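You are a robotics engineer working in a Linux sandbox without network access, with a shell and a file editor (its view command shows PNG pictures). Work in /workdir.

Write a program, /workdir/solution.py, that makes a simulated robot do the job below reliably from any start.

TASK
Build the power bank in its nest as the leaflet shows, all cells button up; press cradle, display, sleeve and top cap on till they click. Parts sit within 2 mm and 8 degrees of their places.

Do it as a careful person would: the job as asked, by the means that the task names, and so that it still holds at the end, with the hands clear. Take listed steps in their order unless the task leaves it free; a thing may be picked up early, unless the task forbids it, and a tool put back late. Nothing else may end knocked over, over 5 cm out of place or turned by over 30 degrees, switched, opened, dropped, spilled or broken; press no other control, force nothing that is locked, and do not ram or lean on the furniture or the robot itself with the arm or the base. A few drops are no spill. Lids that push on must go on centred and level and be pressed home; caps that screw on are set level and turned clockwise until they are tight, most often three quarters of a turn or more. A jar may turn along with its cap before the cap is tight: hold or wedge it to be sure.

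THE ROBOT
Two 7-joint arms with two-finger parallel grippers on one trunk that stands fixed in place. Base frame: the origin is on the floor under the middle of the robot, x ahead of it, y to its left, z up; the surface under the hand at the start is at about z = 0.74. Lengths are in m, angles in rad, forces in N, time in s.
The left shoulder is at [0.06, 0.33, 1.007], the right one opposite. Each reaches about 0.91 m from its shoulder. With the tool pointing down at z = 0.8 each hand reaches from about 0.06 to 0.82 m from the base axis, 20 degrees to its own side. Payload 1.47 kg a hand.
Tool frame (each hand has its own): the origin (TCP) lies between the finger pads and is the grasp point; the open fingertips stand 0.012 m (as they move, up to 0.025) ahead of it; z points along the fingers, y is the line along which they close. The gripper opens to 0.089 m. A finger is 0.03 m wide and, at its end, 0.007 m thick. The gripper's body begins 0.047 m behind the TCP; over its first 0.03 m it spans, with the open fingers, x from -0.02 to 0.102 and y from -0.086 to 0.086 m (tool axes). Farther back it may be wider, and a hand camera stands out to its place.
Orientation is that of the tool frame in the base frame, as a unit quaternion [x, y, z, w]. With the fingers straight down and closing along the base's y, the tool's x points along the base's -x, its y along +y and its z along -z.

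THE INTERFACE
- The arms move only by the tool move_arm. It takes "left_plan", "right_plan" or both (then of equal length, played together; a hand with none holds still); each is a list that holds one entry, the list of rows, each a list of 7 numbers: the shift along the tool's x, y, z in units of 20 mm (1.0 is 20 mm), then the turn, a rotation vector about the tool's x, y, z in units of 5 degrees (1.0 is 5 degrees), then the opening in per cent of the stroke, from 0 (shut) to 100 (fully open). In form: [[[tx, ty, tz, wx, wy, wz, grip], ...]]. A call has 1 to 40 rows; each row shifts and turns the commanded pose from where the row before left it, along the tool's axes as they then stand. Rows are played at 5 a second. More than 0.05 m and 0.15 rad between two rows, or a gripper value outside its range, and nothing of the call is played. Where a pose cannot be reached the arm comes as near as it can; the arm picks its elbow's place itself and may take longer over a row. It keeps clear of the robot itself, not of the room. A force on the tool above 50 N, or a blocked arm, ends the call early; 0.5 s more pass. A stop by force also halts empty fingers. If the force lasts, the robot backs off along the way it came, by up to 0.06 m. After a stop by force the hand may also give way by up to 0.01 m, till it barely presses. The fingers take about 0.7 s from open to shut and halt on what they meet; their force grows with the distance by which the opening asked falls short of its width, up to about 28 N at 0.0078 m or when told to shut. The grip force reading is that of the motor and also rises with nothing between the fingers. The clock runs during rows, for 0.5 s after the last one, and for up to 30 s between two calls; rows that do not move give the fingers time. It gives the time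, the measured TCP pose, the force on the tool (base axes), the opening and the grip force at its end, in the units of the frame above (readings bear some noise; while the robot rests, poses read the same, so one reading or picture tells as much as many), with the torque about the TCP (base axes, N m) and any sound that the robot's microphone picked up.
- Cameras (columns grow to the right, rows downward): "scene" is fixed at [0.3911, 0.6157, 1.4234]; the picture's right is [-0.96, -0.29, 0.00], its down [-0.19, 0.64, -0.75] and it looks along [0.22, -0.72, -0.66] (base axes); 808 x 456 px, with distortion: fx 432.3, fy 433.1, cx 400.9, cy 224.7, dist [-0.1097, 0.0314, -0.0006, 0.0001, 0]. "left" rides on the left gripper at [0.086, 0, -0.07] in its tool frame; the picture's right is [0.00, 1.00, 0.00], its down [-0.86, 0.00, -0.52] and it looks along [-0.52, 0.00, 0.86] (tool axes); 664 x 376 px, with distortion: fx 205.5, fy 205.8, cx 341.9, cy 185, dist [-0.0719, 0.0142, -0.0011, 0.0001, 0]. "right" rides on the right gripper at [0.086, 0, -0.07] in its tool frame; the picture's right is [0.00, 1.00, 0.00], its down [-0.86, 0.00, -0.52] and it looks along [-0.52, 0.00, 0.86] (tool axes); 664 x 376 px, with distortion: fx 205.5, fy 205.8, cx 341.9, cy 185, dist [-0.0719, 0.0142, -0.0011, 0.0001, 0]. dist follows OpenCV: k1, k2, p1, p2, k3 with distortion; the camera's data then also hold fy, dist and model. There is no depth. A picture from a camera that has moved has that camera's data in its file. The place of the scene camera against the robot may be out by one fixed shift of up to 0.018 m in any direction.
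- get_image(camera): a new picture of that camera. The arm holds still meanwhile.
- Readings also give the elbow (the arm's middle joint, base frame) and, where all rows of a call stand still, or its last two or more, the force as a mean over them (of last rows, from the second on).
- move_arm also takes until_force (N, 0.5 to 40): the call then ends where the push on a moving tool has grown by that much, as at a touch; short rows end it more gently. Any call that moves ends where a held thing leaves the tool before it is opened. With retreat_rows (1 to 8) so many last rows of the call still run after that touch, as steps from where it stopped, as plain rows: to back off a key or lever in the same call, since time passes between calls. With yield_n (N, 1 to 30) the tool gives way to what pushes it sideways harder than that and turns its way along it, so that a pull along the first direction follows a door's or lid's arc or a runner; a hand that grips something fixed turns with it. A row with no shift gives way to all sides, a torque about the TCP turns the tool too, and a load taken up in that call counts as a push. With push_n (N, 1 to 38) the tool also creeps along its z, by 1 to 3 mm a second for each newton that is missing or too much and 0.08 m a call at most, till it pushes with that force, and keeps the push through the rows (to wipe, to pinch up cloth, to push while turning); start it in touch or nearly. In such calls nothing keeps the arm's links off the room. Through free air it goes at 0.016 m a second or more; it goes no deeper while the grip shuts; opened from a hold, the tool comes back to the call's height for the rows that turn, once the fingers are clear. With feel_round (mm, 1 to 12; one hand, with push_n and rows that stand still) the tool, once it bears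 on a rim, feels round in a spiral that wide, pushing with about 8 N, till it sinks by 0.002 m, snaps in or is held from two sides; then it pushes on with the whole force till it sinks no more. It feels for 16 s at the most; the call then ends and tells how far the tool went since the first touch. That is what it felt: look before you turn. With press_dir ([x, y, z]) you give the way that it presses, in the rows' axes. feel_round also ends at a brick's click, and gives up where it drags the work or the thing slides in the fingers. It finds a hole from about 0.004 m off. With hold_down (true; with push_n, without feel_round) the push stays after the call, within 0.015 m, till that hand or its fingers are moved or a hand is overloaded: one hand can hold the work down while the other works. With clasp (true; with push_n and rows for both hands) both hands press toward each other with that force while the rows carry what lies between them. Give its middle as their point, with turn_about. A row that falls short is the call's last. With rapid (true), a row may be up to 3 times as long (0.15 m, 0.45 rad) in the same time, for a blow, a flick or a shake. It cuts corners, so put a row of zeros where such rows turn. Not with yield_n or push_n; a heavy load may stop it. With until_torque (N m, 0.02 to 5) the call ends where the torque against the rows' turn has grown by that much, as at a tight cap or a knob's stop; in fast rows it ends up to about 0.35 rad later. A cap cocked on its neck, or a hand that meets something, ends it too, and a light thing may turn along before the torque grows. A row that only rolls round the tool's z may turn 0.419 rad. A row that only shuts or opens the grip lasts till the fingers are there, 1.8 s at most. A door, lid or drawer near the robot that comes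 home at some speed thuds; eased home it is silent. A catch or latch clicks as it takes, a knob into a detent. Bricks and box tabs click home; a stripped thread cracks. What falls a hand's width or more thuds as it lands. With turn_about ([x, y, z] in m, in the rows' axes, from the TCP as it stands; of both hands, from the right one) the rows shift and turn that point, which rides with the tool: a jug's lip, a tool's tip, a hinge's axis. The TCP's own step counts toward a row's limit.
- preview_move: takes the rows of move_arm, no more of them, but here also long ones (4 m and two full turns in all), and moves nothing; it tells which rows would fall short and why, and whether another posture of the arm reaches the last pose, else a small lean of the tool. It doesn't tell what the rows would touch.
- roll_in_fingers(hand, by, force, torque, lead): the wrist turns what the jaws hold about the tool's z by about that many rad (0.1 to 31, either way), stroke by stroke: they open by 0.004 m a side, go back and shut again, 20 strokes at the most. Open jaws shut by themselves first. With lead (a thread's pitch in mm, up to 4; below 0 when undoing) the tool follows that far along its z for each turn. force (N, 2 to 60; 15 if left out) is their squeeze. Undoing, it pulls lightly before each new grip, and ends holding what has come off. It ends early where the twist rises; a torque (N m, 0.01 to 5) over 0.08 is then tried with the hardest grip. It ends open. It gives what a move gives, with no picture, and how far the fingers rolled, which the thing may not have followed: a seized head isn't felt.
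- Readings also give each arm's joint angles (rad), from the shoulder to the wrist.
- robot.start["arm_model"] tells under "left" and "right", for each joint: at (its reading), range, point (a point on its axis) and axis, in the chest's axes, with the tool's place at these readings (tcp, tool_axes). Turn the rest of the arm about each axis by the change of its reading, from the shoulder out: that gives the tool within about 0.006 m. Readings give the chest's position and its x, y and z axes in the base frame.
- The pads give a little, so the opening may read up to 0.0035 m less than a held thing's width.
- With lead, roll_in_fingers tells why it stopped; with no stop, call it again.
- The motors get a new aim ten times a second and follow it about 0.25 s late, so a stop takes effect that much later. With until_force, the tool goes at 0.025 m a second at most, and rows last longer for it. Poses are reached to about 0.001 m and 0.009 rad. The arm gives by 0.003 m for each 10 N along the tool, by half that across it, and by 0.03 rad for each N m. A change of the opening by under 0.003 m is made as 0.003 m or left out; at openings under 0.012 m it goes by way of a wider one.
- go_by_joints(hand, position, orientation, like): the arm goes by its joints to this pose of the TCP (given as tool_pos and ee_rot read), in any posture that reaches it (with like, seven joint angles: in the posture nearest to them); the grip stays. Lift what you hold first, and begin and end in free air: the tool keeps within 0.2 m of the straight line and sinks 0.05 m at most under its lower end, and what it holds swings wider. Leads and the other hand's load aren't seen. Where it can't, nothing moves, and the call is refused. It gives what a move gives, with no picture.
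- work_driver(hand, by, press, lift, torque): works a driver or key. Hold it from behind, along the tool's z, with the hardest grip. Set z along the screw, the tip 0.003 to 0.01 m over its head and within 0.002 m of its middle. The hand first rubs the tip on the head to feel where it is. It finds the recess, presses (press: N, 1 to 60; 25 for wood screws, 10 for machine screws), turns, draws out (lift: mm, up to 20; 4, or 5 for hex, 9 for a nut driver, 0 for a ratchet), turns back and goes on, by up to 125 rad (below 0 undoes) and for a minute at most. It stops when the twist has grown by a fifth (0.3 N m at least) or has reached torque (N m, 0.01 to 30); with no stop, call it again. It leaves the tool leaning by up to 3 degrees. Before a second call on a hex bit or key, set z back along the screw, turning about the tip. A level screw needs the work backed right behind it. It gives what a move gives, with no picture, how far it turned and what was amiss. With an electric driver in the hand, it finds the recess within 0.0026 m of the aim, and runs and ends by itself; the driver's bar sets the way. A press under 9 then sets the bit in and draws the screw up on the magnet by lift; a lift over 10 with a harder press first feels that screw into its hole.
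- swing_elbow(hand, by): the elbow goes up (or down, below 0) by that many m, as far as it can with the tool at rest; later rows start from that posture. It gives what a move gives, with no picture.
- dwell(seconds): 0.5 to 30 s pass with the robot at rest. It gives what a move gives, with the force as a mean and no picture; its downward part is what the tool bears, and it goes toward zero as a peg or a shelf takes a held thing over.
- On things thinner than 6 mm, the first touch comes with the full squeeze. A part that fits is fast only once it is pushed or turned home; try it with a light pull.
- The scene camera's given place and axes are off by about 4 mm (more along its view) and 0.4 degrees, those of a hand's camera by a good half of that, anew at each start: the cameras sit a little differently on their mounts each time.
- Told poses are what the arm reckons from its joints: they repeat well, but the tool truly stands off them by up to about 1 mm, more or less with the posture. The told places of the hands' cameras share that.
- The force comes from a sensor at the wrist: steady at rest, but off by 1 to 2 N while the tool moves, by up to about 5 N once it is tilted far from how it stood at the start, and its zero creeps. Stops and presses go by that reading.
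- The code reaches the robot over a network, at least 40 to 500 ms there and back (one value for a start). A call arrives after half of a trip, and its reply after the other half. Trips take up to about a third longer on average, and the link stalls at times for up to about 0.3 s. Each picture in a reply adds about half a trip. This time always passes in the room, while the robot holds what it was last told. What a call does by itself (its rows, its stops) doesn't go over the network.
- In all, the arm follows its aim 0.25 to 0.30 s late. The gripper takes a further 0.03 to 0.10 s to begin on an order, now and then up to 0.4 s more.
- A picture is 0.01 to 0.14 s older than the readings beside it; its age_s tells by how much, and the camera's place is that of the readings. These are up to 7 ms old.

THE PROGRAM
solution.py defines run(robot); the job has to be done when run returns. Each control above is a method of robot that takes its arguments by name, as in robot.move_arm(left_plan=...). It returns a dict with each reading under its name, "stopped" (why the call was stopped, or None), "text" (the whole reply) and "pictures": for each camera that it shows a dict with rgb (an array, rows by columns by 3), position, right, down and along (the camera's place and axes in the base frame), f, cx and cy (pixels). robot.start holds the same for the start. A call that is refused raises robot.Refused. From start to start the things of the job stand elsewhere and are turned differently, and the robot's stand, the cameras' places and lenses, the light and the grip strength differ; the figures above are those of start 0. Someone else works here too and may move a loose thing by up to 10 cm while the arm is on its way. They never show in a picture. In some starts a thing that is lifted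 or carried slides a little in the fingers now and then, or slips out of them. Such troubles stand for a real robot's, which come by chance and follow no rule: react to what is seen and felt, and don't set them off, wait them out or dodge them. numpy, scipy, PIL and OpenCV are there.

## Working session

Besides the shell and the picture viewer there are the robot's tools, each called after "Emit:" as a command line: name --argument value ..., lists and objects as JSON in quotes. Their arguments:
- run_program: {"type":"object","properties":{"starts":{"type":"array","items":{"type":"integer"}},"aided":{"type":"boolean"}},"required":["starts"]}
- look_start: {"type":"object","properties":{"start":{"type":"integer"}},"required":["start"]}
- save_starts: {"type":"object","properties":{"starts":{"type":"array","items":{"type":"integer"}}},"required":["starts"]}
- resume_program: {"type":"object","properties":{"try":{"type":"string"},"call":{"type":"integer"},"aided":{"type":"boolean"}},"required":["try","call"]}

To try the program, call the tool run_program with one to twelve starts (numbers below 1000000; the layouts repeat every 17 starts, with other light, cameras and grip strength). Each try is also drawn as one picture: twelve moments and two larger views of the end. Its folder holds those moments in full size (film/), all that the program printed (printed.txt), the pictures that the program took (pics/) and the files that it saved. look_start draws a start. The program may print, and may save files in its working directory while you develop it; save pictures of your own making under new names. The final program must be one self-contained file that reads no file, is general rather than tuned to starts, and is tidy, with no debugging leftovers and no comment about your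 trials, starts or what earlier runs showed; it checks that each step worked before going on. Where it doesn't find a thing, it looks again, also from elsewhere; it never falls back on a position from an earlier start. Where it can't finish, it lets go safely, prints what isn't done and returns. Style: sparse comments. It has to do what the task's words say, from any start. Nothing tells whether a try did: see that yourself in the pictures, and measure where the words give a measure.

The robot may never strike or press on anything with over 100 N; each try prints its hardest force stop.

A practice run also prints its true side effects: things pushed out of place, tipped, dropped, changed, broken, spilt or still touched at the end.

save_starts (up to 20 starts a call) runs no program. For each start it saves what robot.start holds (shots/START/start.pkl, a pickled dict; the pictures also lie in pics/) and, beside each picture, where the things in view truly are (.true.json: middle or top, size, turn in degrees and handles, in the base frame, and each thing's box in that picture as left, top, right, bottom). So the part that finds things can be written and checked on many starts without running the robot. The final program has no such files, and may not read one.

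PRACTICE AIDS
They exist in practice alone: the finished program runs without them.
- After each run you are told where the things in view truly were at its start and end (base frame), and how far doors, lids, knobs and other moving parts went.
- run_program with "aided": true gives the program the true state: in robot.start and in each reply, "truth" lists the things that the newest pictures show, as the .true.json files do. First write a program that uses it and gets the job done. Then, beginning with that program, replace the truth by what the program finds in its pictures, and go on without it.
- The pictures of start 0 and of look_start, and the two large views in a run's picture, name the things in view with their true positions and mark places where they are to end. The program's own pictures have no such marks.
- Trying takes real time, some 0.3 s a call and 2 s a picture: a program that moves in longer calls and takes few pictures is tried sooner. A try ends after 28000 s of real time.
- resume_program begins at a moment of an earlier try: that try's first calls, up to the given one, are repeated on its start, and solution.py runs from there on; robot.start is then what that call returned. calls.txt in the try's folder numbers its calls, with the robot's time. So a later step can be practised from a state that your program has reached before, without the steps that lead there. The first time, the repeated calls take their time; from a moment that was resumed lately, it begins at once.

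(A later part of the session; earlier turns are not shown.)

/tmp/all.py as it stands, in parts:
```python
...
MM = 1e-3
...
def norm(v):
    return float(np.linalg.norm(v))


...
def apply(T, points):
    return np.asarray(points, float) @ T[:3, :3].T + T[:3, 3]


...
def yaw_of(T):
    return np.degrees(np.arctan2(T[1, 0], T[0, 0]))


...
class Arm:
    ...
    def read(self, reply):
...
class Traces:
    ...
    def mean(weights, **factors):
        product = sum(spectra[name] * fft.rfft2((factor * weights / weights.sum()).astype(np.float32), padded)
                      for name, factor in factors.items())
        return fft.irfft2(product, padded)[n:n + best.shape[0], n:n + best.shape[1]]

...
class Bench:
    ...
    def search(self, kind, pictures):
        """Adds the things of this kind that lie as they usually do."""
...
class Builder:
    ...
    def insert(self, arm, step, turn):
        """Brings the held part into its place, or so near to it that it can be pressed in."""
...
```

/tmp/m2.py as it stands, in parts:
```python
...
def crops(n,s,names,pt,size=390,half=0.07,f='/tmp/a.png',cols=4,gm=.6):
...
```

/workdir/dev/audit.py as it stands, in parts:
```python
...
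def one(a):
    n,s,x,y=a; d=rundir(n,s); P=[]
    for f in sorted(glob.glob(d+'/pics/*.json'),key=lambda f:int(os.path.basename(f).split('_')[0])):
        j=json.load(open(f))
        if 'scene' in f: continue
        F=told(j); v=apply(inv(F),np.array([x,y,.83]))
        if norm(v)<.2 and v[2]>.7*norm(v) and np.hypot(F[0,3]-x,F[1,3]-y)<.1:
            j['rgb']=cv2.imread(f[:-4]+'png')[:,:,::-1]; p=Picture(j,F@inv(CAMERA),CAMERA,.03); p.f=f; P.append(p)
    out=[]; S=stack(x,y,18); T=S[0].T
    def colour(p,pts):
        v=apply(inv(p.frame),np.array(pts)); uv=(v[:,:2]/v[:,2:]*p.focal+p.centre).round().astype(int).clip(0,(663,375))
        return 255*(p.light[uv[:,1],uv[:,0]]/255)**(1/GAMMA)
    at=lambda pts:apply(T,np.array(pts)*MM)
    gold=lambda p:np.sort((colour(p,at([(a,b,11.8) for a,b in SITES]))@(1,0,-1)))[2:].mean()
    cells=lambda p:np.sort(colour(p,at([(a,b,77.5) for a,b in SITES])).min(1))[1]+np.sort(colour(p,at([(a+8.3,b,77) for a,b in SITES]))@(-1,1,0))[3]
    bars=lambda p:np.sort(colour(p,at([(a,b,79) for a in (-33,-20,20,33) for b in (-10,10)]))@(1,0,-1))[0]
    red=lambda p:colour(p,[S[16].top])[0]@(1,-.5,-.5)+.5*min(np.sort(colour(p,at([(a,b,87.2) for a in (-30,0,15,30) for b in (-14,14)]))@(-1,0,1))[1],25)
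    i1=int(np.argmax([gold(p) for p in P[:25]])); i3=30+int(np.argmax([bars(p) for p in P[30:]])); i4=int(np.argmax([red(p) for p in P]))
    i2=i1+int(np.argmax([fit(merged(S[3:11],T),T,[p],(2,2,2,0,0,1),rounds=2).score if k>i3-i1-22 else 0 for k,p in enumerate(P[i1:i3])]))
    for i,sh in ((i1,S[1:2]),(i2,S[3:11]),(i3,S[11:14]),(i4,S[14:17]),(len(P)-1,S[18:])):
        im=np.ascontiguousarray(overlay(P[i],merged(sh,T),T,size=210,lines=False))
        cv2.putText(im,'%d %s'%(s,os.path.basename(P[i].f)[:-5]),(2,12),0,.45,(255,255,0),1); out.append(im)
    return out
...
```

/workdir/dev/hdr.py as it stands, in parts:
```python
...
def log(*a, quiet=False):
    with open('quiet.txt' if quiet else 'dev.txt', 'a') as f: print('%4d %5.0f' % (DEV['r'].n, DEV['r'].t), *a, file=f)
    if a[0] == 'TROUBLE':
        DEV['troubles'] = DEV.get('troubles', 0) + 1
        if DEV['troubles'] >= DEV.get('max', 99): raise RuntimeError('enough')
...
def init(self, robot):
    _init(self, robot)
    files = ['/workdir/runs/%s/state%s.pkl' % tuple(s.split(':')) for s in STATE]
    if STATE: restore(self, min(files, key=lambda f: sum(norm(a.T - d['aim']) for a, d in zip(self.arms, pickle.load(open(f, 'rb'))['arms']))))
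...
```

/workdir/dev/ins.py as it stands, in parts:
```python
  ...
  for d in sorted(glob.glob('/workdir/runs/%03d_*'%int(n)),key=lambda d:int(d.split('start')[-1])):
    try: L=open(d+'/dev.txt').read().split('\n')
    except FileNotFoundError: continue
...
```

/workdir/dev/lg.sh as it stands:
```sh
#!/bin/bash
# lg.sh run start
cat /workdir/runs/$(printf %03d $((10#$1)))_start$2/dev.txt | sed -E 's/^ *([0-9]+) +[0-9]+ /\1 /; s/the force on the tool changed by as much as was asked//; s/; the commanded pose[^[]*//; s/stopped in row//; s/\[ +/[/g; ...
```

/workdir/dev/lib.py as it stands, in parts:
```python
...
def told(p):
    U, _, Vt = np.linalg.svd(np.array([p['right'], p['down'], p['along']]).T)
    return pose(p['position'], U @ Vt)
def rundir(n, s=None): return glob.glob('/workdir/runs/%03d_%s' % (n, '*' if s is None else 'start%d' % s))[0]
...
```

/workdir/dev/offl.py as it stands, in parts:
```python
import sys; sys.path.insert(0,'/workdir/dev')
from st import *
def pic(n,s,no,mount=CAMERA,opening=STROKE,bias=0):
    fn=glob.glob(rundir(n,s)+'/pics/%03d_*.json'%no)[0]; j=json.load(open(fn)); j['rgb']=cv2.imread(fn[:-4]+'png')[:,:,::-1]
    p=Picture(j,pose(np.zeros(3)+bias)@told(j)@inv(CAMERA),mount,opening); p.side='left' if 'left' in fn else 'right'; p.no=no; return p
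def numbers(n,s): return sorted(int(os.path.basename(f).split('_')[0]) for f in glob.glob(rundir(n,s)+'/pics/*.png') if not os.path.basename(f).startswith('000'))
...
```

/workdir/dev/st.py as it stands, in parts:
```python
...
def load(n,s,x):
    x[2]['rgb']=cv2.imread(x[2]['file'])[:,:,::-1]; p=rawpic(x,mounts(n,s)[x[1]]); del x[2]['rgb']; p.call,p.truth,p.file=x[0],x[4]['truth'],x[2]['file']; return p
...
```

Emit:
run_program --starts '[178,179,180,181,182,183,184,185,186,187,188,189]'

```text
start 178: the program ran to its end; ended at 1033 s after 608 calls; force stops 0; side effects: none; picture: runs/066_start178/film.png
truly, at the start (base frame, m): contact plate middle [0.545, 0.095, 0.755], turned -90.0 degrees; lithium cell middle [0.786, -0.137, 0.778], turned 116.0 degrees; lithium cell middle [0.789, -0.183, 0.778], turned -142.0 degrees; lithium cell middle [0.644, -0.201, 0.778], turned -144.0 degrees; lithium cell middle [0.7, -0.261, 0.778], turned -90.0 degrees; lithium cell middle [0.632, -0.158, 0.778], turned 171.0 degrees; lithium cell middle [0.709, -0.096, 0.778], turned 75.0 degrees; lithium cell middle [0.775, -0.038, 0.778], turned -56.0 degrees; lithium cell middle [0.663, -0.362, 0.778], turned 7.0 degrees; cell spacer middle [0.738, 0.039, 0.756], turned 45.0 degrees; contact bar middle [0.535, 0.22, 0.758], turned -90.0 degrees; contact bar middle [0.58, 0.22, 0.758], turned -90.0 degrees; charging board middle [0.65, 0.22, 0.76], turned -90.0 degrees; power button cap middle [0.646, -0.103, 0.751], turned -88.0 degrees; cell cradle middle [0.644, 0.074, 0.76], turned 70.0 degrees; charge display middle [0.759, 0.29, 0.751], turned 44.0 degrees
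truly, at the end (base frame, m): lithium cell middle [0.611, -0.066, 0.791], turned -134.0 degrees; cell cradle middle [0.621, -0.035, 0.77], turned 90.0 degrees; charge display middle [0.621, -0.041, 0.838], turned 91.0 degrees; metal sleeve middle [0.621, -0.035, 0.797], turned 91.0 degrees; top cap middle [0.621, -0.035, 0.841], turned -89.0 degrees
the contact plate does not go in; looking again
the contact plate does not go in; looking again
the power bank is built

start 179: the program ran to its end; ended at 782 s after 444 calls; force stops 0; side effects: none; picture: runs/066_start179/film.png
truly, at the start (base frame, m): contact plate middle [0.495, 0.095, 0.755], turned -90.0 degrees; lithium cell middle [0.602, -0.176, 0.778], turned 123.0 degrees; lithium cell middle [0.566, -0.253, 0.778], turned -76.0 degrees; lithium cell middle [0.654, -0.034, 0.778], turned 113.0 degrees; lithium cell middle [0.596, -0.291, 0.778], turned 165.0 degrees; lithium cell middle [0.717, 0.073, 0.778], turned 141.0 degrees; lithium cell middle [0.626, -0.246, 0.778], turned -157.0 degrees; lithium cell middle [0.7, -0.027, 0.778], turned -41.0 degrees; lithium cell middle [0.706, -0.338, 0.778], turned -69.0 degrees; cell spacer middle [0.654, 0.077, 0.756], turned 101.0 degrees; contact bar middle [0.485, 0.22, 0.758], turned -90.0 degrees; contact bar middle [0.53, 0.22, 0.758], turned -90.0 degrees; charging board middle [0.6, 0.22, 0.76], turned -90.0 degrees; power button cap middle [0.657, 0.0, 0.751], turned 58.0 degrees; cell cradle middle [0.549, 0.117, 0.76], turned -90.0 degrees; charge display middle [0.565, 0.31, 0.749], turned -136.0 degrees
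truly, at the end (base frame, m): metal sleeve middle [0.57, -0.035, 0.797], turned 89.0 degrees; top cap middle [0.57, -0.035, 0.841], turned -90.0 degrees; power bank base middle [0.57, -0.035, 0.755], turned -90.0 degrees
the power bank is built

start 180: the program ran to its end; ended at 1277 s after 695 calls; force stops 0; side effects: none; picture: runs/066_start180/film.png
truly, at the start (base frame, m): contact plate middle [0.495, 0.145, 0.755], turned -90.0 degrees; lithium cell middle [0.673, -0.21, 0.781], turned 20.0 degrees; lithium cell middle [0.605, -0.117, 0.778], turned 24.0 degrees; lithium cell middle [0.731, -0.098, 0.778], turned 130.0 degrees; lithium cell middle [0.731, -0.28, 0.778], turned -61.0 degrees; lithium cell middle [0.643, 0.057, 0.778], turned -56.0 degrees; lithium cell middle [0.573, -0.195, 0.778], turned 29.0 degrees; lithium cell middle [0.732, -0.183, 0.778], turned -69.0 degrees; lithium cell middle [0.559, -0.28, 0.778], turned 131.0 degrees; cell spacer middle [0.703, 0.177, 0.756], turned 147.0 degrees; contact bar middle [0.485, 0.27, 0.758], turned -90.0 degrees; contact bar middle [0.53, 0.27, 0.758], turned -90.0 degrees; charging board middle [0.6, 0.27, 0.76], turned -90.0 degrees; power button cap middle [0.642, -0.019, 0.751], turned -10.0 degrees; cell cradle middle [0.572, 0.166, 0.76], turned 47.0 degrees; charge display middle [0.597, 0.354, 0.751], turned -142.0 degrees
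truly, at the end (base frame, m): charging board middle [0.57, 0.015, 0.837], turned -90.0 degrees; power button cap middle [0.57, -0.014, 0.838], turned -72.0 degrees; charge display middle [0.57, 0.009, 0.838], turned 91.0 degrees; metal sleeve middle [0.57, 0.015, 0.797], turned 90.0 degrees; top cap middle [0.57, 0.015, 0.841], turned -89.0 degrees; power bank base middle [0.57, 0.015, 0.755], turned -90.0 degrees
the cell slipped out of the fingers; looking again
the cell slipped out of the fingers; looking again
the contact bar slipped out of the fingers; looking again
the contact bar slipped out of the fingers; looking again
the power bank is built

start 181: the program ran to its end; ended at 772 s after 486 calls; force stops 0; side effects: none; picture: runs/066_start181/film.png
truly, at the start (base frame, m): contact plate middle [0.495, 0.095, 0.755], turned -90.0 degrees; lithium cell middle [0.698, -0.074, 0.778], turned -65.0 degrees; lithium cell middle [0.67, -0.027, 0.778], turned 118.0 degrees; lithium cell middle [0.564, -0.251, 0.778], turned -117.0 degrees; lithium cell middle [0.642, -0.335, 0.778], turned 79.0 degrees; lithium cell middle [0.692, 0.016, 0.778], turned 20.0 degrees; lithium cell middle [0.643, -0.07, 0.778], turned -130.0 degrees; lithium cell middle [0.717, -0.03, 0.778], turned -160.0 degrees; lithium cell middle [0.606, -0.32, 0.778], turned -101.0 degrees; cell spacer middle [0.69, 0.087, 0.756], turned 170.0 degrees; contact bar middle [0.485, 0.22, 0.758], turned -90.0 degrees; contact bar middle [0.53, 0.22, 0.758], turned -90.0 degrees; charging board middle [0.6, 0.22, 0.76], turned -90.0 degrees; power button cap middle [0.617, -0.009, 0.751], turned -63.0 degrees; cell cradle middle [0.589, 0.123, 0.76], turned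 108.0 degrees; charge display middle [0.704, 0.222, 0.751], turned 148.0 degrees
truly, at the end (base frame, m): charging board middle [0.57, -0.035, 0.837], turned -90.0 degrees; charge display middle [0.57, -0.041, 0.838], turned 90.0 degrees; metal sleeve middle [0.57, -0.035, 0.797], turned 90.0 degrees; top cap middle [0.57, -0.035, 0.841], turned -89.0 degrees; power bank base middle [0.57, -0.035, 0.755], turned -90.0 degrees
the power bank is built

start 182: the program ran to its end; ended at 1018 s after 598 calls; force stops 0; side effects: none; picture: runs/066_start182/film.png
truly, at the start (base frame, m): contact plate middle [0.495, 0.145, 0.755], turned -90.0 degrees; lithium cell middle [0.556, -0.083, 0.778], turned -123.0 degrees; lithium cell middle [0.762, -0.024, 0.77], turned -13.0 degrees; lithium cell middle [0.574, -0.139, 0.778], turned 155.0 degrees; lithium cell middle [0.687, -0.26, 0.778], turned 178.0 degrees; lithium cell middle [0.688, 0.074, 0.778], turned -128.0 degrees; lithium cell middle [0.638, -0.04, 0.778], turned 47.0 degrees; lithium cell middle [0.738, 0.045, 0.778], turned -179.0 degrees; lithium cell middle [0.598, -0.268, 0.778], turned -55.0 degrees; cell spacer middle [0.701, 0.184, 0.756], turned -36.0 degrees; contact bar middle [0.485, 0.27, 0.758], turned -90.0 degrees; contact bar middle [0.53, 0.27, 0.758], turned -90.0 degrees; charging board middle [0.6, 0.27, 0.76], turned -90.0 degrees; power button cap middle [0.649, 0.071, 0.751], turned 156.0 degrees; cell cradle middle [0.57, 0.145, 0.76], turned -90.0 degrees; charge display middle [0.655, 0.281, 0.751], turned -173.0 degrees
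truly, at the end (base frame, m): lithium cell middle [0.56, 0.046, 0.791], turned 68.0 degrees; cell spacer middle [0.571, 0.016, 0.825], turned -90.0 degrees; contact bar middle [0.56, 0.015, 0.828], turned -90.0 degrees; charging board middle [0.571, 0.015, 0.837], turned -90.0 degrees; power button cap middle [0.571, -0.013, 0.838], turned 98.0 degrees; cell cradle middle [0.57, 0.015, 0.77], turned -90.0 degrees; charge display middle [0.571, 0.009, 0.838], turned 90.0 degrees; metal sleeve middle [0.57, 0.015, 0.797], turned 90.0 degrees; top cap middle [0.57, 0.015, 0.841], turned -90.0 degrees; power bank base middle [0.57, 0.015, 0.755], turned -90.0 degrees
the cell slipped out of the fingers; looking again
the power bank is built

start 183: the program ran to its end; ended at 687 s after 444 calls; force stops 0; side effects: none; picture: runs/066_start183/film.png
truly, at the start (base frame, m): contact plate middle [0.545, 0.045, 0.755], turned -90.0 degrees; lithium cell middle [0.626, -0.19, 0.778], turned 23.0 degrees; lithium cell middle [0.64, -0.249, 0.778], turned -82.0 degrees; lithium cell middle [0.759, -0.131, 0.778], turned 54.0 degrees; lithium cell middle [0.643, -0.392, 0.778], turned -3.0 degrees; lithium cell middle [0.707, -0.073, 0.778], turned -50.0 degrees; lithium cell middle [0.66, -0.301, 0.778], turned -15.0 degrees; lithium cell middle [0.716, -0.017, 0.778], turned 75.0 degrees; lithium cell middle [0.783, -0.321, 0.778], turned -123.0 degrees; cell spacer middle [0.744, 0.064, 0.756], turned -115.0 degrees; contact bar middle [0.535, 0.17, 0.758], turned -90.0 degrees; contact bar middle [0.58, 0.17, 0.758], turned -90.0 degrees; charging board middle [0.65, 0.17, 0.76], turned -90.0 degrees; cell cradle middle [0.644,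 0.072, 0.76], turned -101.0 degrees; charge display middle [0.727, 0.233, 0.751], turned -86.0 degrees; metal sleeve middle [0.457, -0.186, 0.767], turned 85.0 degrees
truly, at the end (base frame, m): cell spacer middle [0.62, -0.084, 0.825], turned -90.0 degrees; charging board middle [0.619, -0.085, 0.837], turned -90.0 degrees; cell cradle middle [0.62, -0.084, 0.77], turned -90.0 degrees; charge display middle [0.619, -0.091, 0.838], turned -91.0 degrees; metal sleeve middle [0.62, -0.084, 0.797], turned 90.0 degrees; top cap middle [0.62, -0.084, 0.841], turned -90.0 degrees
the power bank is built

start 184: the program ran to its end; ended at 778 s after 461 calls; force stops 0; side effects: none; picture: runs/066_start184/film.png
truly, at the start (base frame, m): contact plate middle [0.495, 0.095, 0.755], turned -90.0 degrees; lithium cell middle [0.734, 0.079, 0.778], turned -127.0 degrees; lithium cell middle [0.725, -0.051, 0.778], turned 130.0 degrees; lithium cell middle [0.58, -0.126, 0.778], turned 54.0 degrees; lithium cell middle [0.7, -0.343, 0.778], turned -163.0 degrees; lithium cell middle [0.622, -0.258, 0.778], turned -154.0 degrees; lithium cell middle [0.718, -0.104, 0.778], turned 72.0 degrees; lithium cell middle [0.636, 0.022, 0.778], turned -157.0 degrees; lithium cell middle [0.754, -0.324, 0.772], turned 111.0 degrees; cell spacer middle [0.634, -0.055, 0.756], turned 89.0 degrees; contact bar middle [0.485, 0.22, 0.758], turned -90.0 degrees; contact bar middle [0.53, 0.22, 0.758], turned -90.0 degrees; charging board middle [0.6, 0.22, 0.76], turned -90.0 degrees; power button cap middle [0.581, 0.159, 0.751], turned -46.0 degrees; cell cradle middle [0.57, 0.095, 0.76], turned -90.0 degrees; charge display middle [0.579, 0.302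, 0.751], turned -42.0 degrees
truly, at the end (base frame, m): lithium cell middle [0.561, -0.066, 0.791], turned -112.0 degrees; lithium cell middle [0.581, -0.066, 0.791], turned 68.0 degrees; cell spacer middle [0.571, -0.035, 0.825], turned 90.0 degrees; charging board middle [0.571, -0.035, 0.837], turned -90.0 degrees; cell cradle middle [0.57, -0.035, 0.77], turned -90.0 degrees; charge display middle [0.571, -0.041, 0.838], turned -90.0 degrees; metal sleeve middle [0.57, -0.035, 0.797], turned 90.0 degrees; top cap middle [0.57, -0.035, 0.841], turned -90.0 degrees; power bank base middle [0.57, -0.035, 0.755], turned -90.0 degrees
the button is not home; looking again
the power bank is built

start 185: the program ran to its end; ended at 821 s after 518 calls; force stops 0; side effects: none; picture: runs/066_start185/film.png
truly, at the start (base frame, m): contact plate middle [0.495, 0.195, 0.755], turned -90.0 degrees; lithium cell middle [0.554, -0.087, 0.778], turned 111.0 degrees; lithium cell middle [0.692, 0.014, 0.778], turned 92.0 degrees; lithium cell middle [0.562, -0.051, 0.778], turned 162.0 degrees; lithium cell middle [0.739, -0.176, 0.778], turned -146.0 degrees; lithium cell middle [0.59, -0.089, 0.778], turned 86.0 degrees; lithium cell middle [0.731, -0.029, 0.778], turned 20.0 degrees; lithium cell middle [0.629, 0.1, 0.778], turned 104.0 degrees; lithium cell middle [0.647, -0.199, 0.778], turned -46.0 degrees; cell spacer middle [0.712, 0.144, 0.756], turned -71.0 degrees; contact bar middle [0.485, 0.32, 0.758], turned -90.0 degrees; contact bar middle [0.53, 0.32, 0.758], turned -90.0 degrees; charging board middle [0.6, 0.32, 0.76], turned -90.0 degrees; power button cap middle [0.727, 0.067, 0.751], turned 55.0 degrees;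 cell cradle middle [0.57, 0.195, 0.76], turned -90.0 degrees; charge display middle [0.72, 0.367, 0.751], turned 115.0 degrees
truly, at the end (base frame, m): charging board middle [0.57, 0.064, 0.837], turned -89.0 degrees; power button cap middle [0.571, 0.036, 0.838], turned 18.0 degrees; charge display middle [0.57, 0.058, 0.838], turned 91.0 degrees; metal sleeve middle [0.57, 0.065, 0.797], turned 91.0 degrees; top cap middle [0.57, 0.065, 0.841], turned -89.0 degrees; power bank base middle [0.57, 0.065, 0.755], turned -90.0 degrees; green work board middle [0.59, 0.065, 0.752], turned -90.0 degrees
the contact plate slipped out of the fingers; looking again
the power bank is built

start 186: the program ran to its end; ended at 775 s after 445 calls; force stops 0; side effects: none; picture: runs/066_start186/film.png
truly, at the start (base frame, m): contact plate middle [0.545, 0.195, 0.755], turned -90.0 degrees; lithium cell middle [0.746, 0.195, 0.778], turned -103.0 degrees; lithium cell middle [0.625, -0.087, 0.778], turned -12.0 degrees; lithium cell middle [0.778, 0.019, 0.778], turned -60.0 degrees; lithium cell middle [0.765, -0.252, 0.778], turned 154.0 degrees; lithium cell middle [0.731, 0.01, 0.778], turned -119.0 degrees; lithium cell middle [0.783, 0.107, 0.778], turned 99.0 degrees; lithium cell middle [0.615, -0.009, 0.778], turned -135.0 degrees; lithium cell middle [0.685, -0.257, 0.778], turned -172.0 degrees; cell spacer middle [0.709, 0.097, 0.756], turned 156.0 degrees; contact bar middle [0.535, 0.32, 0.758], turned -90.0 degrees; contact bar middle [0.58, 0.32, 0.758], turned -90.0 degrees; charging board middle [0.65, 0.32, 0.76], turned -90.0 degrees; power button cap middle [0.66, 0.19, 0.751], turned 173.0 degrees; cell cradle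 middle [0.62, 0.195, 0.76], turned -90.0 degrees; charge display middle [0.707, 0.4, 0.751], turned -37.0 degrees
truly, at the end (base frame, m): charging board middle [0.62, 0.065, 0.837], turned -90.0 degrees; power button cap middle [0.62, 0.036, 0.838], turned 126.0 degrees; charge display middle [0.62, 0.059, 0.838], turned -90.0 degrees; metal sleeve middle [0.62, 0.065, 0.797], turned 90.0 degrees; top cap middle [0.62, 0.065, 0.841], turned -90.0 degrees
the power bank is built

start 187: the program ran to its end; ended at 1312 s after 684 calls; force stops 0; side effects: none; picture: runs/066_start187/film.png
truly, at the start (base frame, m): contact plate middle [0.545, 0.095, 0.755], turned -90.0 degrees; lithium cell middle [0.636, -0.116, 0.778], turned -35.0 degrees; lithium cell middle [0.765, -0.083, 0.778], turned 90.0 degrees; lithium cell middle [0.702, -0.06, 0.778], turned 75.0 degrees; lithium cell middle [0.727, -0.321, 0.778], turned -96.0 degrees; lithium cell middle [0.611, -0.195, 0.778], turned 100.0 degrees; lithium cell middle [0.675, -0.224, 0.778], turned -164.0 degrees; lithium cell middle [0.777, -0.048, 0.778], turned -34.0 degrees; lithium cell middle [0.688, -0.343, 0.778], turned 12.0 degrees; cell spacer middle [0.702, 0.056, 0.756], turned 105.0 degrees; contact bar middle [0.535, 0.22, 0.758], turned -90.0 degrees; contact bar middle [0.58, 0.22, 0.758], turned -90.0 degrees; charging board middle [0.65, 0.22, 0.76], turned -90.0 degrees; cell cradle middle [0.62, 0.095, 0.76], turned -90.0 degrees; charge display middle [0.626, 0.318, 0.745], turned 22.0 degrees; metal sleeve middle [0.503, -0.089, 0.769], turned 53.0 degrees
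truly, at the end (base frame, m): charging board middle [0.62, -0.035, 0.837], turned -90.0 degrees; cell cradle middle [0.62, -0.035, 0.77], turned -90.0 degrees; charge display middle [0.62, -0.041, 0.838], turned 90.0 degrees; metal sleeve middle [0.62, -0.035, 0.797], turned 90.0 degrees; top cap middle [0.62, -0.035, 0.841], turned -90.0 degrees
the display slipped out of the fingers; looking again
the button slipped out of the fingers; looking again
the button slipped out of the fingers; looking again
the power bank is built

start 188: the program ran to its end; ended at 877 s after 509 calls; force stops 0; side effects: none; picture: runs/066_start188/film.png
truly, at the start (base frame, m): contact plate middle [0.495, 0.145, 0.755], turned -90.0 degrees; lithium cell middle [0.621, -0.125, 0.778], turned 166.0 degrees; lithium cell middle [0.732, 0.035, 0.778], turned -177.0 degrees; lithium cell middle [0.568, -0.186, 0.778], turned -28.0 degrees; lithium cell middle [0.73, -0.246, 0.778], turned 179.0 degrees; lithium cell middle [0.729, -0.12, 0.778], turned 6.0 degrees; lithium cell middle [0.621, -0.05, 0.778], turned 30.0 degrees; lithium cell middle [0.61, -0.183, 0.778], turned 137.0 degrees; lithium cell middle [0.685, -0.253, 0.778], turned 20.0 degrees; cell spacer middle [0.671, 0.054, 0.756], turned -60.0 degrees; contact bar middle [0.485, 0.27, 0.758], turned -90.0 degrees; contact bar middle [0.53, 0.27, 0.758], turned -90.0 degrees; charging board middle [0.6, 0.27, 0.76], turned -90.0 degrees; power button cap middle [0.733, 0.192, 0.751], turned 35.0 degrees; cell cradle middle [0.65, 0.159, 0.76], turned 111.0 degrees; charge display middle [0.652, 0.362, 0.749], turned -114.0 degrees
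truly, at the end (base frame, m): charge display middle [0.571, 0.009, 0.838], turned -90.0 degrees; metal sleeve middle [0.57, 0.015, 0.797], turned 90.0 degrees; top cap middle [0.57, 0.015, 0.841], turned -90.0 degrees; power bank base middle [0.57, 0.015, 0.755], turned -89.0 degrees
the button is not home; looking again
the power bank is built

start 189: the program ran to its end; ended at 959 s after 547 calls; force stops 0; side effects: none; picture: runs/066_start189/film.png
truly, at the start (base frame, m): contact plate middle [0.495, 0.145, 0.755], turned -90.0 degrees; lithium cell middle [0.692, -0.018, 0.778], turned 59.0 degrees; lithium cell middle [0.638, -0.025, 0.778], turned -165.0 degrees; lithium cell middle [0.739, 0.033, 0.778], turned 79.0 degrees; lithium cell middle [0.655, -0.304, 0.778], turned 73.0 degrees; lithium cell middle [0.652, 0.022, 0.778], turned -6.0 degrees; lithium cell middle [0.578, -0.098, 0.778], turned -131.0 degrees; lithium cell middle [0.564, -0.142, 0.778], turned -80.0 degrees; lithium cell middle [0.698, -0.239, 0.778], turned -132.0 degrees; cell spacer middle [0.682, 0.112, 0.756], turned -171.0 degrees; contact bar middle [0.485, 0.27, 0.758], turned -90.0 degrees; contact bar middle [0.53, 0.27, 0.758], turned -90.0 degrees; charging board middle [0.6, 0.27, 0.76], turned -90.0 degrees; power button cap middle [0.7, 0.188, 0.751], turned -147.0 degrees; cell cradle middle [0.57, 0.145, 0.76], turned -90.0 degrees; charge display middle [0.555, 0.347, 0.751], turned -56.0 degrees
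truly, at the end (base frame, m): charging board middle [0.571, 0.015, 0.837], turned -90.0 degrees; power button cap middle [0.569, -0.015, 0.839], turned 158.0 degrees; charge display middle [0.571, 0.009, 0.838], turned -90.0 degrees; metal sleeve middle [0.571, 0.015, 0.797], turned 90.0 degrees; top cap middle [0.571, 0.015, 0.841], turned -90.0 degrees; power bank base middle [0.571, 0.015, 0.755], turned -90.0 degrees
the sleeve was missed; looking again
the power bank is built
```

```bash
cd /workdir; for s in 189 184 188; do echo "--- $s"; W=135 dev/lg.sh 66 $s | awk '/== STEP 15/{p=1} /== STEP 16/{p=0} p' | cut -c1-135 | grep -v "in hand\|last look" | head -34; done; echo; W=135 dev/lg.sh 66 189 | awk '/== STEP 16/{p=1} p' | grep -v "push\|in hand\|last look\|offered\|grasp" | cut -c1-125
```

```text
--- 189
336 == STEP 15 button cpu 51
336 grasp left direct 1.3 [-5.66 -5.66 28.31] 0 9
339 sight button 0.8 [-1.42 0.65 -0. -0. 0. 0.] [699.57 187.96 749.79] 0.0 1
343 gripped 8.8 [-0. 0.01 0.2] [0.3 -0.6 0.5]
348 track charging board 0.4 [0.01 -0.15 0.03 -0.14] [-0.13 -0.05 0.1]
351 lower [0.52 -0.02 -0.14] [0.1 -0.9 0.9]
355 track charging board 0.39 [0.96 0.22 0.09 0.37] [0.83 0.18 0.47]
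355 toppled 0.67 0.39 72
355 inspect button 0.67 [0.47 -0.33 0.55 0.26 -0.34 0.] 0.55
--- 184
332 == STEP 15 button cpu 62
332 grasp left direct 1.4 [5.66 -5.66 28.31] 0 9
335 sight button 0.79 [-0.71 0.12 -0. -0. -0. -0.] [580.39 159.08 751.25] 0.0 1
339 gripped 8.8 [0.09 0.61 -0.04] [-0.2 -0.1 0.3]
344 track charging board 0.43 [0.1 -0.25 0.03 0.2] [-0. 1.6 0.57]
347 lower [0.06 -0.14 -0.38] [0.1 -0.2 0.3]
351 track charging board 0.44 [0.66 -0.19 0.06 0.14] [0.66 1.42 0.72]
351 toppled 0.62 0.38 73
351 inspect button 0.62 [0.03 -0.11 -0.39 0.24 0.02 44.76] 0.55
351 TROUBLE the button is not home
377 == STEP 15 button cpu 68
382 track charging board 0.33 [-0.55 0.43 0.01 -0.28] [0.11 1.84 0.44]
382 toppled 0.7 0.42 70
382 inspect button 0.7 [-0.12 0.27 -0.43 -0.17 0.47 0.] 0.63
--- 188
338 == STEP 15 button cpu 51
338 grasp left direct 1.5 [-5.66 -5.66 28.31] 0 9
343 sight button 0.72 [-0.23 -0.85 -0.37 -0.89 0.71 0.01] [734.06 192.01 750.86] 1.1 2
345 BOTH 0.67 [-0.5 -0.12 0.81 -0.89 2.77 0.02]
345 AGAIN 0.56 [0.03 0.08 0.05 -0.01 0.02 0.]
351 gripped 8.8 [-0.14 -0.05 0.3] [-0.1 -0.7 0.]
356 track charging board 0.36 [0.27 0.64 0.02 0.44] [0.03 0.29 0.07]
359 lower [0.54 -0.72 -0.02] [-0.3 -0.7 0.7]
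363 track charging board 0.35 [0.02 0.1 0.07 0.41] [0.05 0.4 0.48]
363 toppled 0.66 0.37 72
363 inspect button 0.66 [0.55 -0.24 -0.16 -0.95 -0.81 134.51] 0.61
363 TROUBLE the button is not home
389 == STEP 15 button cpu 57
394 track charging board 0.38 [0.64 -0.22 0.08 -0.39] [0.69 0.18 0.08]
394 toppled 0.66 0.44 63
394 inspect button 0.66 [0.08 0.25 -0.3 0.04 0.62 -0.] 0.56

355 == STEP 16 sleeve cpu 55
362 sight sleeve 0.79 [0.1 -2.9 1.26 -0.42 -0.15 -3.37] [455.59 -213.31 765.35] 89.6 2
364 BOTH 0.78 [0.35 1.89 -0.31 0.12 0.05 0.96]
364 AGAIN 0.81 [0.17 0.1 1.16 0.19 -0.01 0.04]
367 gripped 87.7 [-0.33 0.14 -0.43] [-0.3 -0.6 0.9]
368 TROUBLE the sleeve was missed
403 HUNT sleeve True 0.63 [455.97 -216.14 766.66] 91 [456.25 -215.18 766.77] 89.6
403 == STEP 16 sleeve cpu 87
408 sight sleeve 0.74 [-0.91 1.35 0.38 0.44 0.49 0.55] [456.84 -214.93 765.71] 89.2 2
412 gripped 81.6 [0.34 -0.43 -0.22] [-0.4 0. 0.1]
424 gripped 46.7 [-0.32 -0.25 0.37] [0.2 0.9 0.8]
424 taken True [0.2 0.9 0.8]
426 received 0.69 [0.26 -0.07 0. -0.11 -0.13 -0.08]
432 track spacer 0.48 [-0.19 0.27 -0.01 -0.17] [0.2 0.54 0.26]
435 lower [-0.48 0.39 68.71] [0.2 -0.6 0.]
436 FEEL [0.42 0.19 -0.49] [0.6 -0.2 3.5] 
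457 REGRIP 46.7 [0.2 -0.6 0.2]
458 == STEP 16 sleeve cpu 105
470 gripped 46.7 [0.43 -0.4 0.69] [-1.7 -0.9 -2.3]
470 taken True [-1.7 -0.9 -2.3]
472 received 0.69 [-1.47 0.01 2.96 -0.07 -0.11 0.26]
479 track spacer 0.52 [0.1 0.24 -0. -0.06] [0.3 0.78 0.2]
482 lower [-0.67 0.71 0.98] [-0.1 -0.7 0.8]
497 >>> heard: snap
500 == STEP 17 top cap cpu 110
505 sight top cap 0.75 [-1.42 -0.93 0.28 -0. 0. -0.28] [343.08 67.04 745.5] 0.0 1
509 gripped 46.7 [0.48 0.63 -0.46] [0.4 -0.8 0.5]
514 track spacer 0.42 [0.34 0.19 0.01 0.33] [0.64 0.98 0.53]
516 lower [0.13 -0.33 3.91] [0.2 -0.7 0.8]
517 FEEL [-2.87 -1.73 1.21] [2. -2.1 0.] : it sank and bears again, or is held from
522 track spacer 0.42 [0.29 -0.35 0.02 -0.19] [0.93 0.64 0.33]
524 lower [0.41 -0.13 3.72] [0.3 -0.6 0.9]
525 FEEL [-0.89 0.97 1.52] [0.5 1.5 3.5] 
527 inspect top cap 0.66 [-1. 0.3 1.87 -0.27 -0.62 -0.34] 0.61
530 inspect top cap 0.58 [-1.05 0.13 1.91 -0.11 -0.68 -0.3] 0.48
532 TOUCH [0.02 0.02 1.67] [0. -0.9 1.]
538 >>> heard: snap
541 clicked cap [-1.15 0.14 -0. 0.05 0.34 -0.23]
547 END cpu 115
```

```bash
cd /workdir; cat /tmp/m2.py; python3 - <<'E'
import sys; sys.path.insert(0,'/workdir/dev')
from offl import *
for k in numbers(66,189):
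    if k>365:
        p=pic(66,189,k); v=apply(inv(p.frame),np.array([.571,-.014,.84]))
        if norm(v)<.22 and v[2]>.6*norm(v): print(k,p.side[0],(p.tool[:3,3]/MM).round().astype(int).tolist(),round(yaw_of(p.tool)),end=' | ')
E
sed -n 65,80p src/c_parts.py; grep -n "def button_faces" -A4 src/c_parts.py;  grep -n "def cap_faces" -A14 src/c_parts.py
```

```text
import sys; sys.path.insert(0,'/workdir/dev')
from lib import *
def crops(n,s,names,pt,size=390,half=0.07,f='/tmp/a.png',cols=4,gm=.6):
    d=rundir(n,s); out=[]
    for nm in names:
        fn=glob.glob(d+'/pics/%s_*.json'%nm)[0]; j=json.load(open(fn)); im=cv2.imread(fn[:-4]+'png')[:,:,::-1]
        F=told(j); v=apply(inv(F),np.array(pt)); u=v[:2]/v[2]*j['f']+(j['cx'],j['cy']); r=int(max(20,half/v[2]*j['f']))
        M=np.float32([[size/2/r,0,size/2-u[0]*size/2/r],[0,size/2/r,size/2-u[1]*size/2/r]])
        c=cv2.warpAffine(np.ascontiguousarray(im),M,(size,size),flags=cv2.INTER_CUBIC); c=(255*(c/255.)**gm).astype(np.uint8)
        cv2.putText(c,os.path.basename(fn)[:-5],(2,14),0,.5,(255,255,0),1); out.append(c)
    sheet(out,f,cols)
if __name__=='__main__':
    crops(int(sys.argv[1]),int(sys.argv[2]),sys.argv[4:],eval(sys.argv[3]))
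369 l [569, 69, 910] -90 | 371 l [569, 10, 867] -90 | 390 l [569, 47, 910] -90 | 392 l [569, -21, 867] -90 | 395 l [569, -22, 887] -90 | 397 l [569, 51, 887] -90 | 425 r [419, -99, 921] 0 | 463 r [446, -18, 938] 0 | 479 l [569, 69, 947] -90 | 481 l [569, 32, 923] -90 | 528 r [569, -37, 950] 90 | 530 r [569, 18, 925] 90 | 564 l [570, 76, 909] -90 | 572 l [570, 75, 910] -90 | 578 l [569, 14, 893] -90 | 581 l [570, 77, 904] -90 | 592 l [569, 77, 906] -90 | def board_faces():
    faces = prism(oblong(0, 0, 38.7, 18.35), 0, 1.6, 'border') + lid(oblong(0, 0, 38.2, 17.85), 1.62, 'board')
    for y in (-8, 8):
        faces += prism(oblong(-26, y, 7.05, 3.35), 1.6, 11.8, 'port') + lid(oblong(-26, y, 6.55, 2.85), 11.82, 'mouth')
    for x, half_x, half_y in ((6, 12.35, 7.3), (28.9, 4.87, 4.87)):
        faces += grille(half_x + 1.15, half_y + 1.15, [(0, 0, half_x, half_y)], 1.6, 4.1, 'socket', 'socket', x=x)
    return faces


def display_faces():
    faces = prism(oblong(0, 0, 12, 6.9), 0, 9.5, 'screen', 'case')
    for i, j in CORNERS:
        faces += band(circle(i * 3.5, j * 2, 2.75, 10), 9.52, circle(i * 3.5, j * 2, 1.4, 10), 9.52, 'digit')
    return faces


81:def button_faces():
82-    return prism(circle(0, 0, 4.25), 0, 10.1, 'button', facets=1)
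83-
84-
85-def sleeve_faces():
89:def cap_faces():
90-    holes = [(-26.2, -7.85, 6.5, 2.8), (-26.2, 7.85, 6.5, 2.8), (6.2, 0, 9.9, 4.75), (29.2, 0, 3.6, 3.6)]
91-    outline, hole = oblong(0, 0, 43.55, 23.3), circle(29.2, 0, 3.6)
92-    faces = grille(43.55, 23.3, holes, 11.3, 12.95, 'cap', 'window') + walls(outline, 4, 11.3, 'cap')
93-    faces += band(circle(29.2, 0, 5.4), 12.95, hole, 12.95, 'cap') + walls(hole[::-1], 11.3, 12.95, 'window')
94-    faces += grille(41.95, 21.7, [(0, 0, 40.75, 20.5)], 0, 11.3, 'lip', 'lip')
95-    faces += band(oblong(0, 0, 41.95, 21.7), 4, outline, 4, 'lip') + lid(oblong(-26.2, 0, 6.5, 2.2), 12.97, 'print')
96-    for i, hole in enumerate(holes):
97-        faces += lid(oblong(*hole), 11.3, f'view{i}')
98-    return faces
99-
100-
101-def finger_faces(opening):
102-    tip, y = tip_ahead(opening) / MM - 0.9, opening / 2 / MM
103-    layers = ((bevelled(tip - 37.7, tip - 0.3, 14.7, 1.7), 0, 1.5), (bevelled(tip - 38, tip, 16.1, 1.7), 1.5, 6.9),
```

```bash
cd /workdir; python3 - <<'E'
import sys; sys.path.insert(0,'/tmp')
from m2 import *
crops(66,189,['371','390','395','397','479','481','528','530','564','578','581','592'],(.5705,-.0137,.839),size=300,half=.018)
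E
```

```text
(no output)
```

View /tmp/a.png

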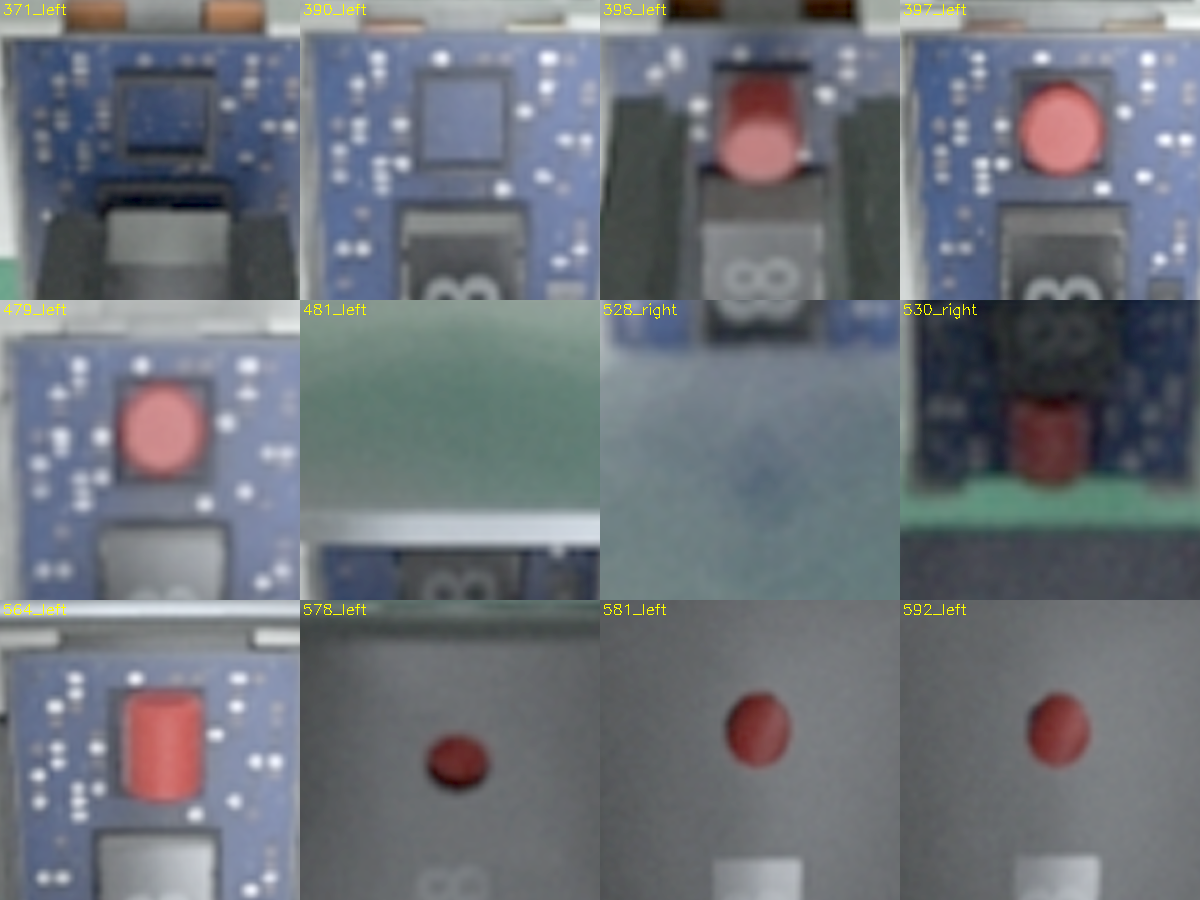

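```bash
cd /workdir; python3 - <<'E'
import sys; sys.path.insert(0,'/workdir/dev')
from st import *
f=open(rundir(66,189)+'/log.pkl','rb'); t0=0
while True:
    try: n,name,kw,d=pickle.load(f)
    except EOFError: break
    if 433<=n<=460 and name!='get_image':
        h='left'; R=Rotation.from_quat(d[h+'_ee_rot']).as_matrix()
        heard=[l for l in d['text'].split('\n') if 'heard' in l]
        print(n,name[:4],round(d['t']-t0,1),(np.array(d[h+'_tool_pos'])*1000).round(1),(R[:2,2]*57.3).round(1),d[h+'_contact_force'],round(d[h+'_opening']*1000,1),(d['stopped'] or '')[:70],heard)
    t0=d['t']
E
cat > dev/btn.py <<'E'
import sys; sys.path.insert(0,'/workdir/dev')
from st import *
import multiprocessing
def one(d):
    n,s=int(d[5:8]),int(d.split('start')[1]); L=open(d+'/dev.txt').read()
    m=re.search(r'(\d+) +\d+ == STEP 17',L)
    if not m or not os.path.exists(d+'/state%s.pkl'%m[1]): return
    t=re.search(r'(\d+) +\d+ track spacer',L[m.start():])
    if not t: return
    try:
        S=pickle.load(open(d+'/state%s.pkl'%m[1],'rb')); T=[x['T'] for x in S['bench']['things'] if x['kind']=='button'][0]
        G=[]
        for f in sorted(glob.glob(d+'/pics/*.json'),key=lambda f:-int(os.path.basename(f).split('_')[0]))[:14]:
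            j=json.load(open(f)); v=apply(inv(told(j)),T[:3,3]+(0,0,.006))
            if norm(v)<.19 and v[2]>.8*norm(v):
                im=cv2.imread(f[:-4]+'png'); u=v[:2]/v[2]*j['f']+(j['cx'],j['cy']); r=.012/v[2]*j['f']
                c=cv2.warpAffine(im,np.float32([[45/r,0,45-u[0]*45/r],[0,45/r,45-u[1]*45/r]]),(90,90),flags=cv2.INTER_CUBIC)
                G.append(((c[...,0].astype(int)-c[...,2]>25).mean(),c))
        c=next(c for b,c in G if b>.12); c=(255*(c/255.)**.7).astype(np.uint8)
        cv2.putText(c,'%d%s'%(s,'R'*('REGRIP' in L)),(2,12),0,.42,(0,255,255),1); return c
    except Exception as e: return
D=[d for d in sorted(glob.glob('runs/0[4-6]*')) if os.path.exists(d+'/dev.txt')]
C=[c for c in multiprocessing.Pool(2).map(one,D) if c is not None]; print(len(C))
C+=[np.zeros_like(C[0])]*(-len(C)%13); cv2.imwrite('/tmp/a.png',np.vstack([np.hstack(C[i:i+13]) for i in range(0,len(C),13)]))
E
sed -i 's/^from st import \*$/from st import *\nimport re/' dev/btn.py; python3 dev/btn.py
```

```text
37Traceback (most recent call last):
  File "<stdin>", line 11, in <module>
KeyError: 't'
```

View /tmp/a.png

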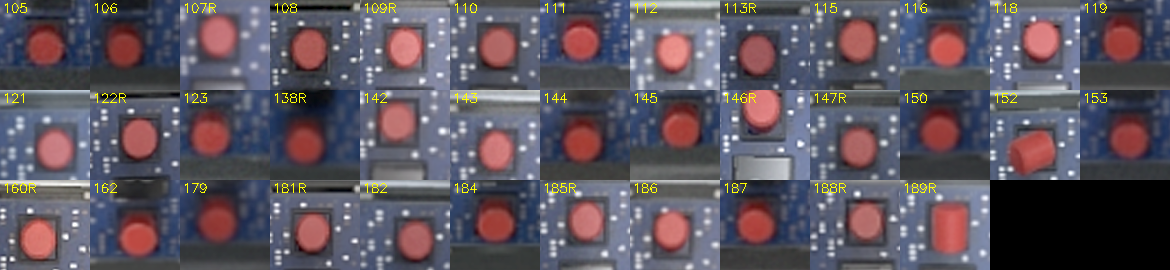

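```bash
cd /workdir; cat > /tmp/fl.py <<'E'
import sys; sys.path.insert(0,'/workdir/dev')
from st import *
r,s,a,b,h=int(sys.argv[1]),int(sys.argv[2]),int(sys.argv[3]),int(sys.argv[4]),sys.argv[5]
f=open(rundir(r,s)+'/log.pkl','rb'); t0=0
while True:
    try: n,name,kw,d=pickle.load(f)
    except EOFError: break
    if name in('get_image','start'): continue
    if a<=n<=b:
        R=Rotation.from_quat(d[h+'_ee_rot']).as_matrix()
        heard=[l for l in d['text'].split('\n') if 'heard' in l]
        print(n,name[:2],round(d['t']-t0,1),(np.array(d[h+'_tool_pos'])*1000).round(1),(R[:2,2]*57.3).round(1),d[h+'_contact_force'],round(d[h+'_opening']*1000,1),(d['stopped'] or '')[:40],*heard)
    t0=d['t']
E
python3 /tmp/fl.py 66 189 434 458 left | sed 's/  */ /g'; W=120 dev/lg.sh 59 152 | awk '/== STEP 15/{p=1} p' | grep -v "push\|in hand\|last look\|offered\|grasp\|BOTH\|AGAIN" | cut -c1-110
```

```text
435 mo 4.3 [570.2 32.6 909.2] [-0.2 -0.2] [0.2, -0.6, 0.0] 46.7 stopped in row 11 (left hand): the force
436 mo 8.9 [571.1 32.4 840. ] [-0.2 -0.4] [0.6, -0.2, 3.5] 46.7 
437 mo 0.8 [571.1 32.3 840. ] [-0.2 -0.4] [-0.3, 0.2, 8.5] 46.7 
438 mo 0.9 [571.3 32.3 839.9] [-0.2 -0.4] [-0.5, 0.7, 13.5] 46.7 
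439 mo 0.9 [571.1 32.4 839.9] [-0.2 -0.5] [0.2, -0.8, 18.0] 46.7 
440 mo 0.9 [570.9 32.5 839.4] [-0.2 -0.5] [-0.5, 0.6, 22.9] 46.7 
441 mo 1.1 [570.4 32.9 839.6] [-0.5 -0.5] [1.3, -0.7, 2.6] 46.7 
442 mo 2.5 [570.2 32.5 887. ] [-0.8 -0.6] [0.6, -1.0, 0.2] 50.9 
443 go 1.1 [570.3 16. 887.2] [-0. 0.2] [0.2, -0.9, 0.5] 50.9 
444 mo 1.5 [570.4 16. 887.2] [-0. 0.2] [0.1, -0.8, 0.6] 57.9 
445 mo 4.3 [570.7 15.8 798.7] [-0. 0.2] [0.6, -0.9, 0.6] 57.9 
446 mo 1.9 [570.8 15.6 799.2] [-0. 0.2] [0.5, -0.9, 0.4] 46.7 
447 mo 0.9 [570.8 15.6 799.2] [0.1 0.1] [0.2, -0.5, 5.9] 46.7 
448 mo 0.9 [570.8 15.6 799.2] [0.1 0.1] [-0.2, -0.2, 11.0] 46.7 
449 mo 0.8 [570.9 15.6 799.1] [0.1 0.1] [-0.9, 0.4, 16.2] 46.7 
450 mo 0.9 [570.9 15.5 799.1] [0.1 0.1] [-1.3, 0.7, 21.6] 46.7 
451 mo 0.9 [571.1 15.5 799. ] [-0. 0.2] [-2.2, 1.7, 26.9] 46.7 
452 mo 0.9 [570.8 15.3 798. ] [ 0.2 -0.1] [0.6, 0.0, 29.0] 46.7 
453 mo 0.9 [570.9 15.3 797.4] [ 0.2 -0.2] [-0.6, 0.2, 33.2] 46.7 
454 mo 0.9 [571.1 15.3 797.3] [ 0.1 -0.2] [-2.0, 1.0, 39.1] 46.7 
455 mo 1.3 [571.1 15.2 797.5] [ 0.1 -0.2] [0.6, -0.8, 1.0] 46.7 
456 mo 2.2 [570.4 15.8 840.5] [ 0.1 -0.2] [0.2, -0.7, 0.2] 54.1 
457 mo 1.9 [570.3 15.8 840.6] [ 0. -0.2] [0.2, -0.6, 0.2] 46.7 
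458 mo 5.1 [570.5 15.6 926. ] [ 0.1 -0.2] [0.2, -0.7, 0.0] 46.7 
338 == STEP 15 button cpu 55
341 sight button 0.8 [0.2 0.11 -0. 0. 0. 0.] [659.45 190.38 750.81] 0.0 1
345 gripped 8.8 [0.21 0.06 0.03] [-0.1 -0.3 0.1]
350 track charging board 0.4 [0.62 0.02 0.02 0.22] [0.34 -0.69 -0.33]
353 lower [0.29 0.34 -0.03] [-0.1 0. 0.5]
357 track charging board 0.36 [-0.23 0.44 0.06 0.42] [0.11 -0.24 0.09]
357 toppled 0.7 0.42 69
357 inspect button 0.7 [-0.05 -0.28 -0.36 0.36 -0.12 0.] 0.63
357 == STEP 16 sleeve cpu 60
364 sight sleeve 0.72 [-2.56 -3.87 -0.48 -1.14 0.71 -0.1] [542.1 -243.99 765.91] 88.9 2
370 gripped 82.1 [0.31 -0.26 -0.02] [0.3 0. 0.8]
383 gripped 46.8 [-0.09 0.11 0.07] [0. -0.4 -0.1]
383 taken True [0. -0.4 -0.1]
385 received 0.57 [-0.27 -0.09 0.4 0.05 -0.13 -0.13]
391 track spacer 0.42 [0.09 0.12 0. -0.45] [-0.03 -0.59 -0.96]
394 lower [0.8 0.15 1.11] [0. -0.1 0.4]
398 >>> heard: snap
400 == STEP 17 top cap cpu 90
405 sight top cap 0.51 [-0.44 -0.71 0.85 -0.08 -0.75 0.03] [533.81 39.76 753.1] 0.8 2
409 gripped 46.8 [0.04 0.37 -0.36] [-0.1 -0.5 0.3]
414 track spacer 0.38 [-0.68 1.06 -0. -0.41] [-0.69 0.48 -1.37]
416 lower [-0.22 -0.73 3.52] [-1.3 0. -0.9]
417 FEEL [3.18 -4.13 0.92] [0.6 -1.7 4.4] 
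422 track spacer 0.4 [0.53 0.21 -0.01 0.76] [-0.16 0.67 -0.62]
424 lower [-0.19 0.38 4.07] [-1.1 0.1 0.6]
425 FEEL [-2.29 -0.72 2.17] [1.1 0.2 0.6] : it sank and bears again, or is held from
428 inspect top cap 0.49 [-0.07 -0.69 0.74 0.22 0.07 0.31] 0.5
431 TOUCH [0.13 0.35 1.73] [-0.3 -0.4 0.6]
436 >>> heard: snap
444 END cpu 97
```

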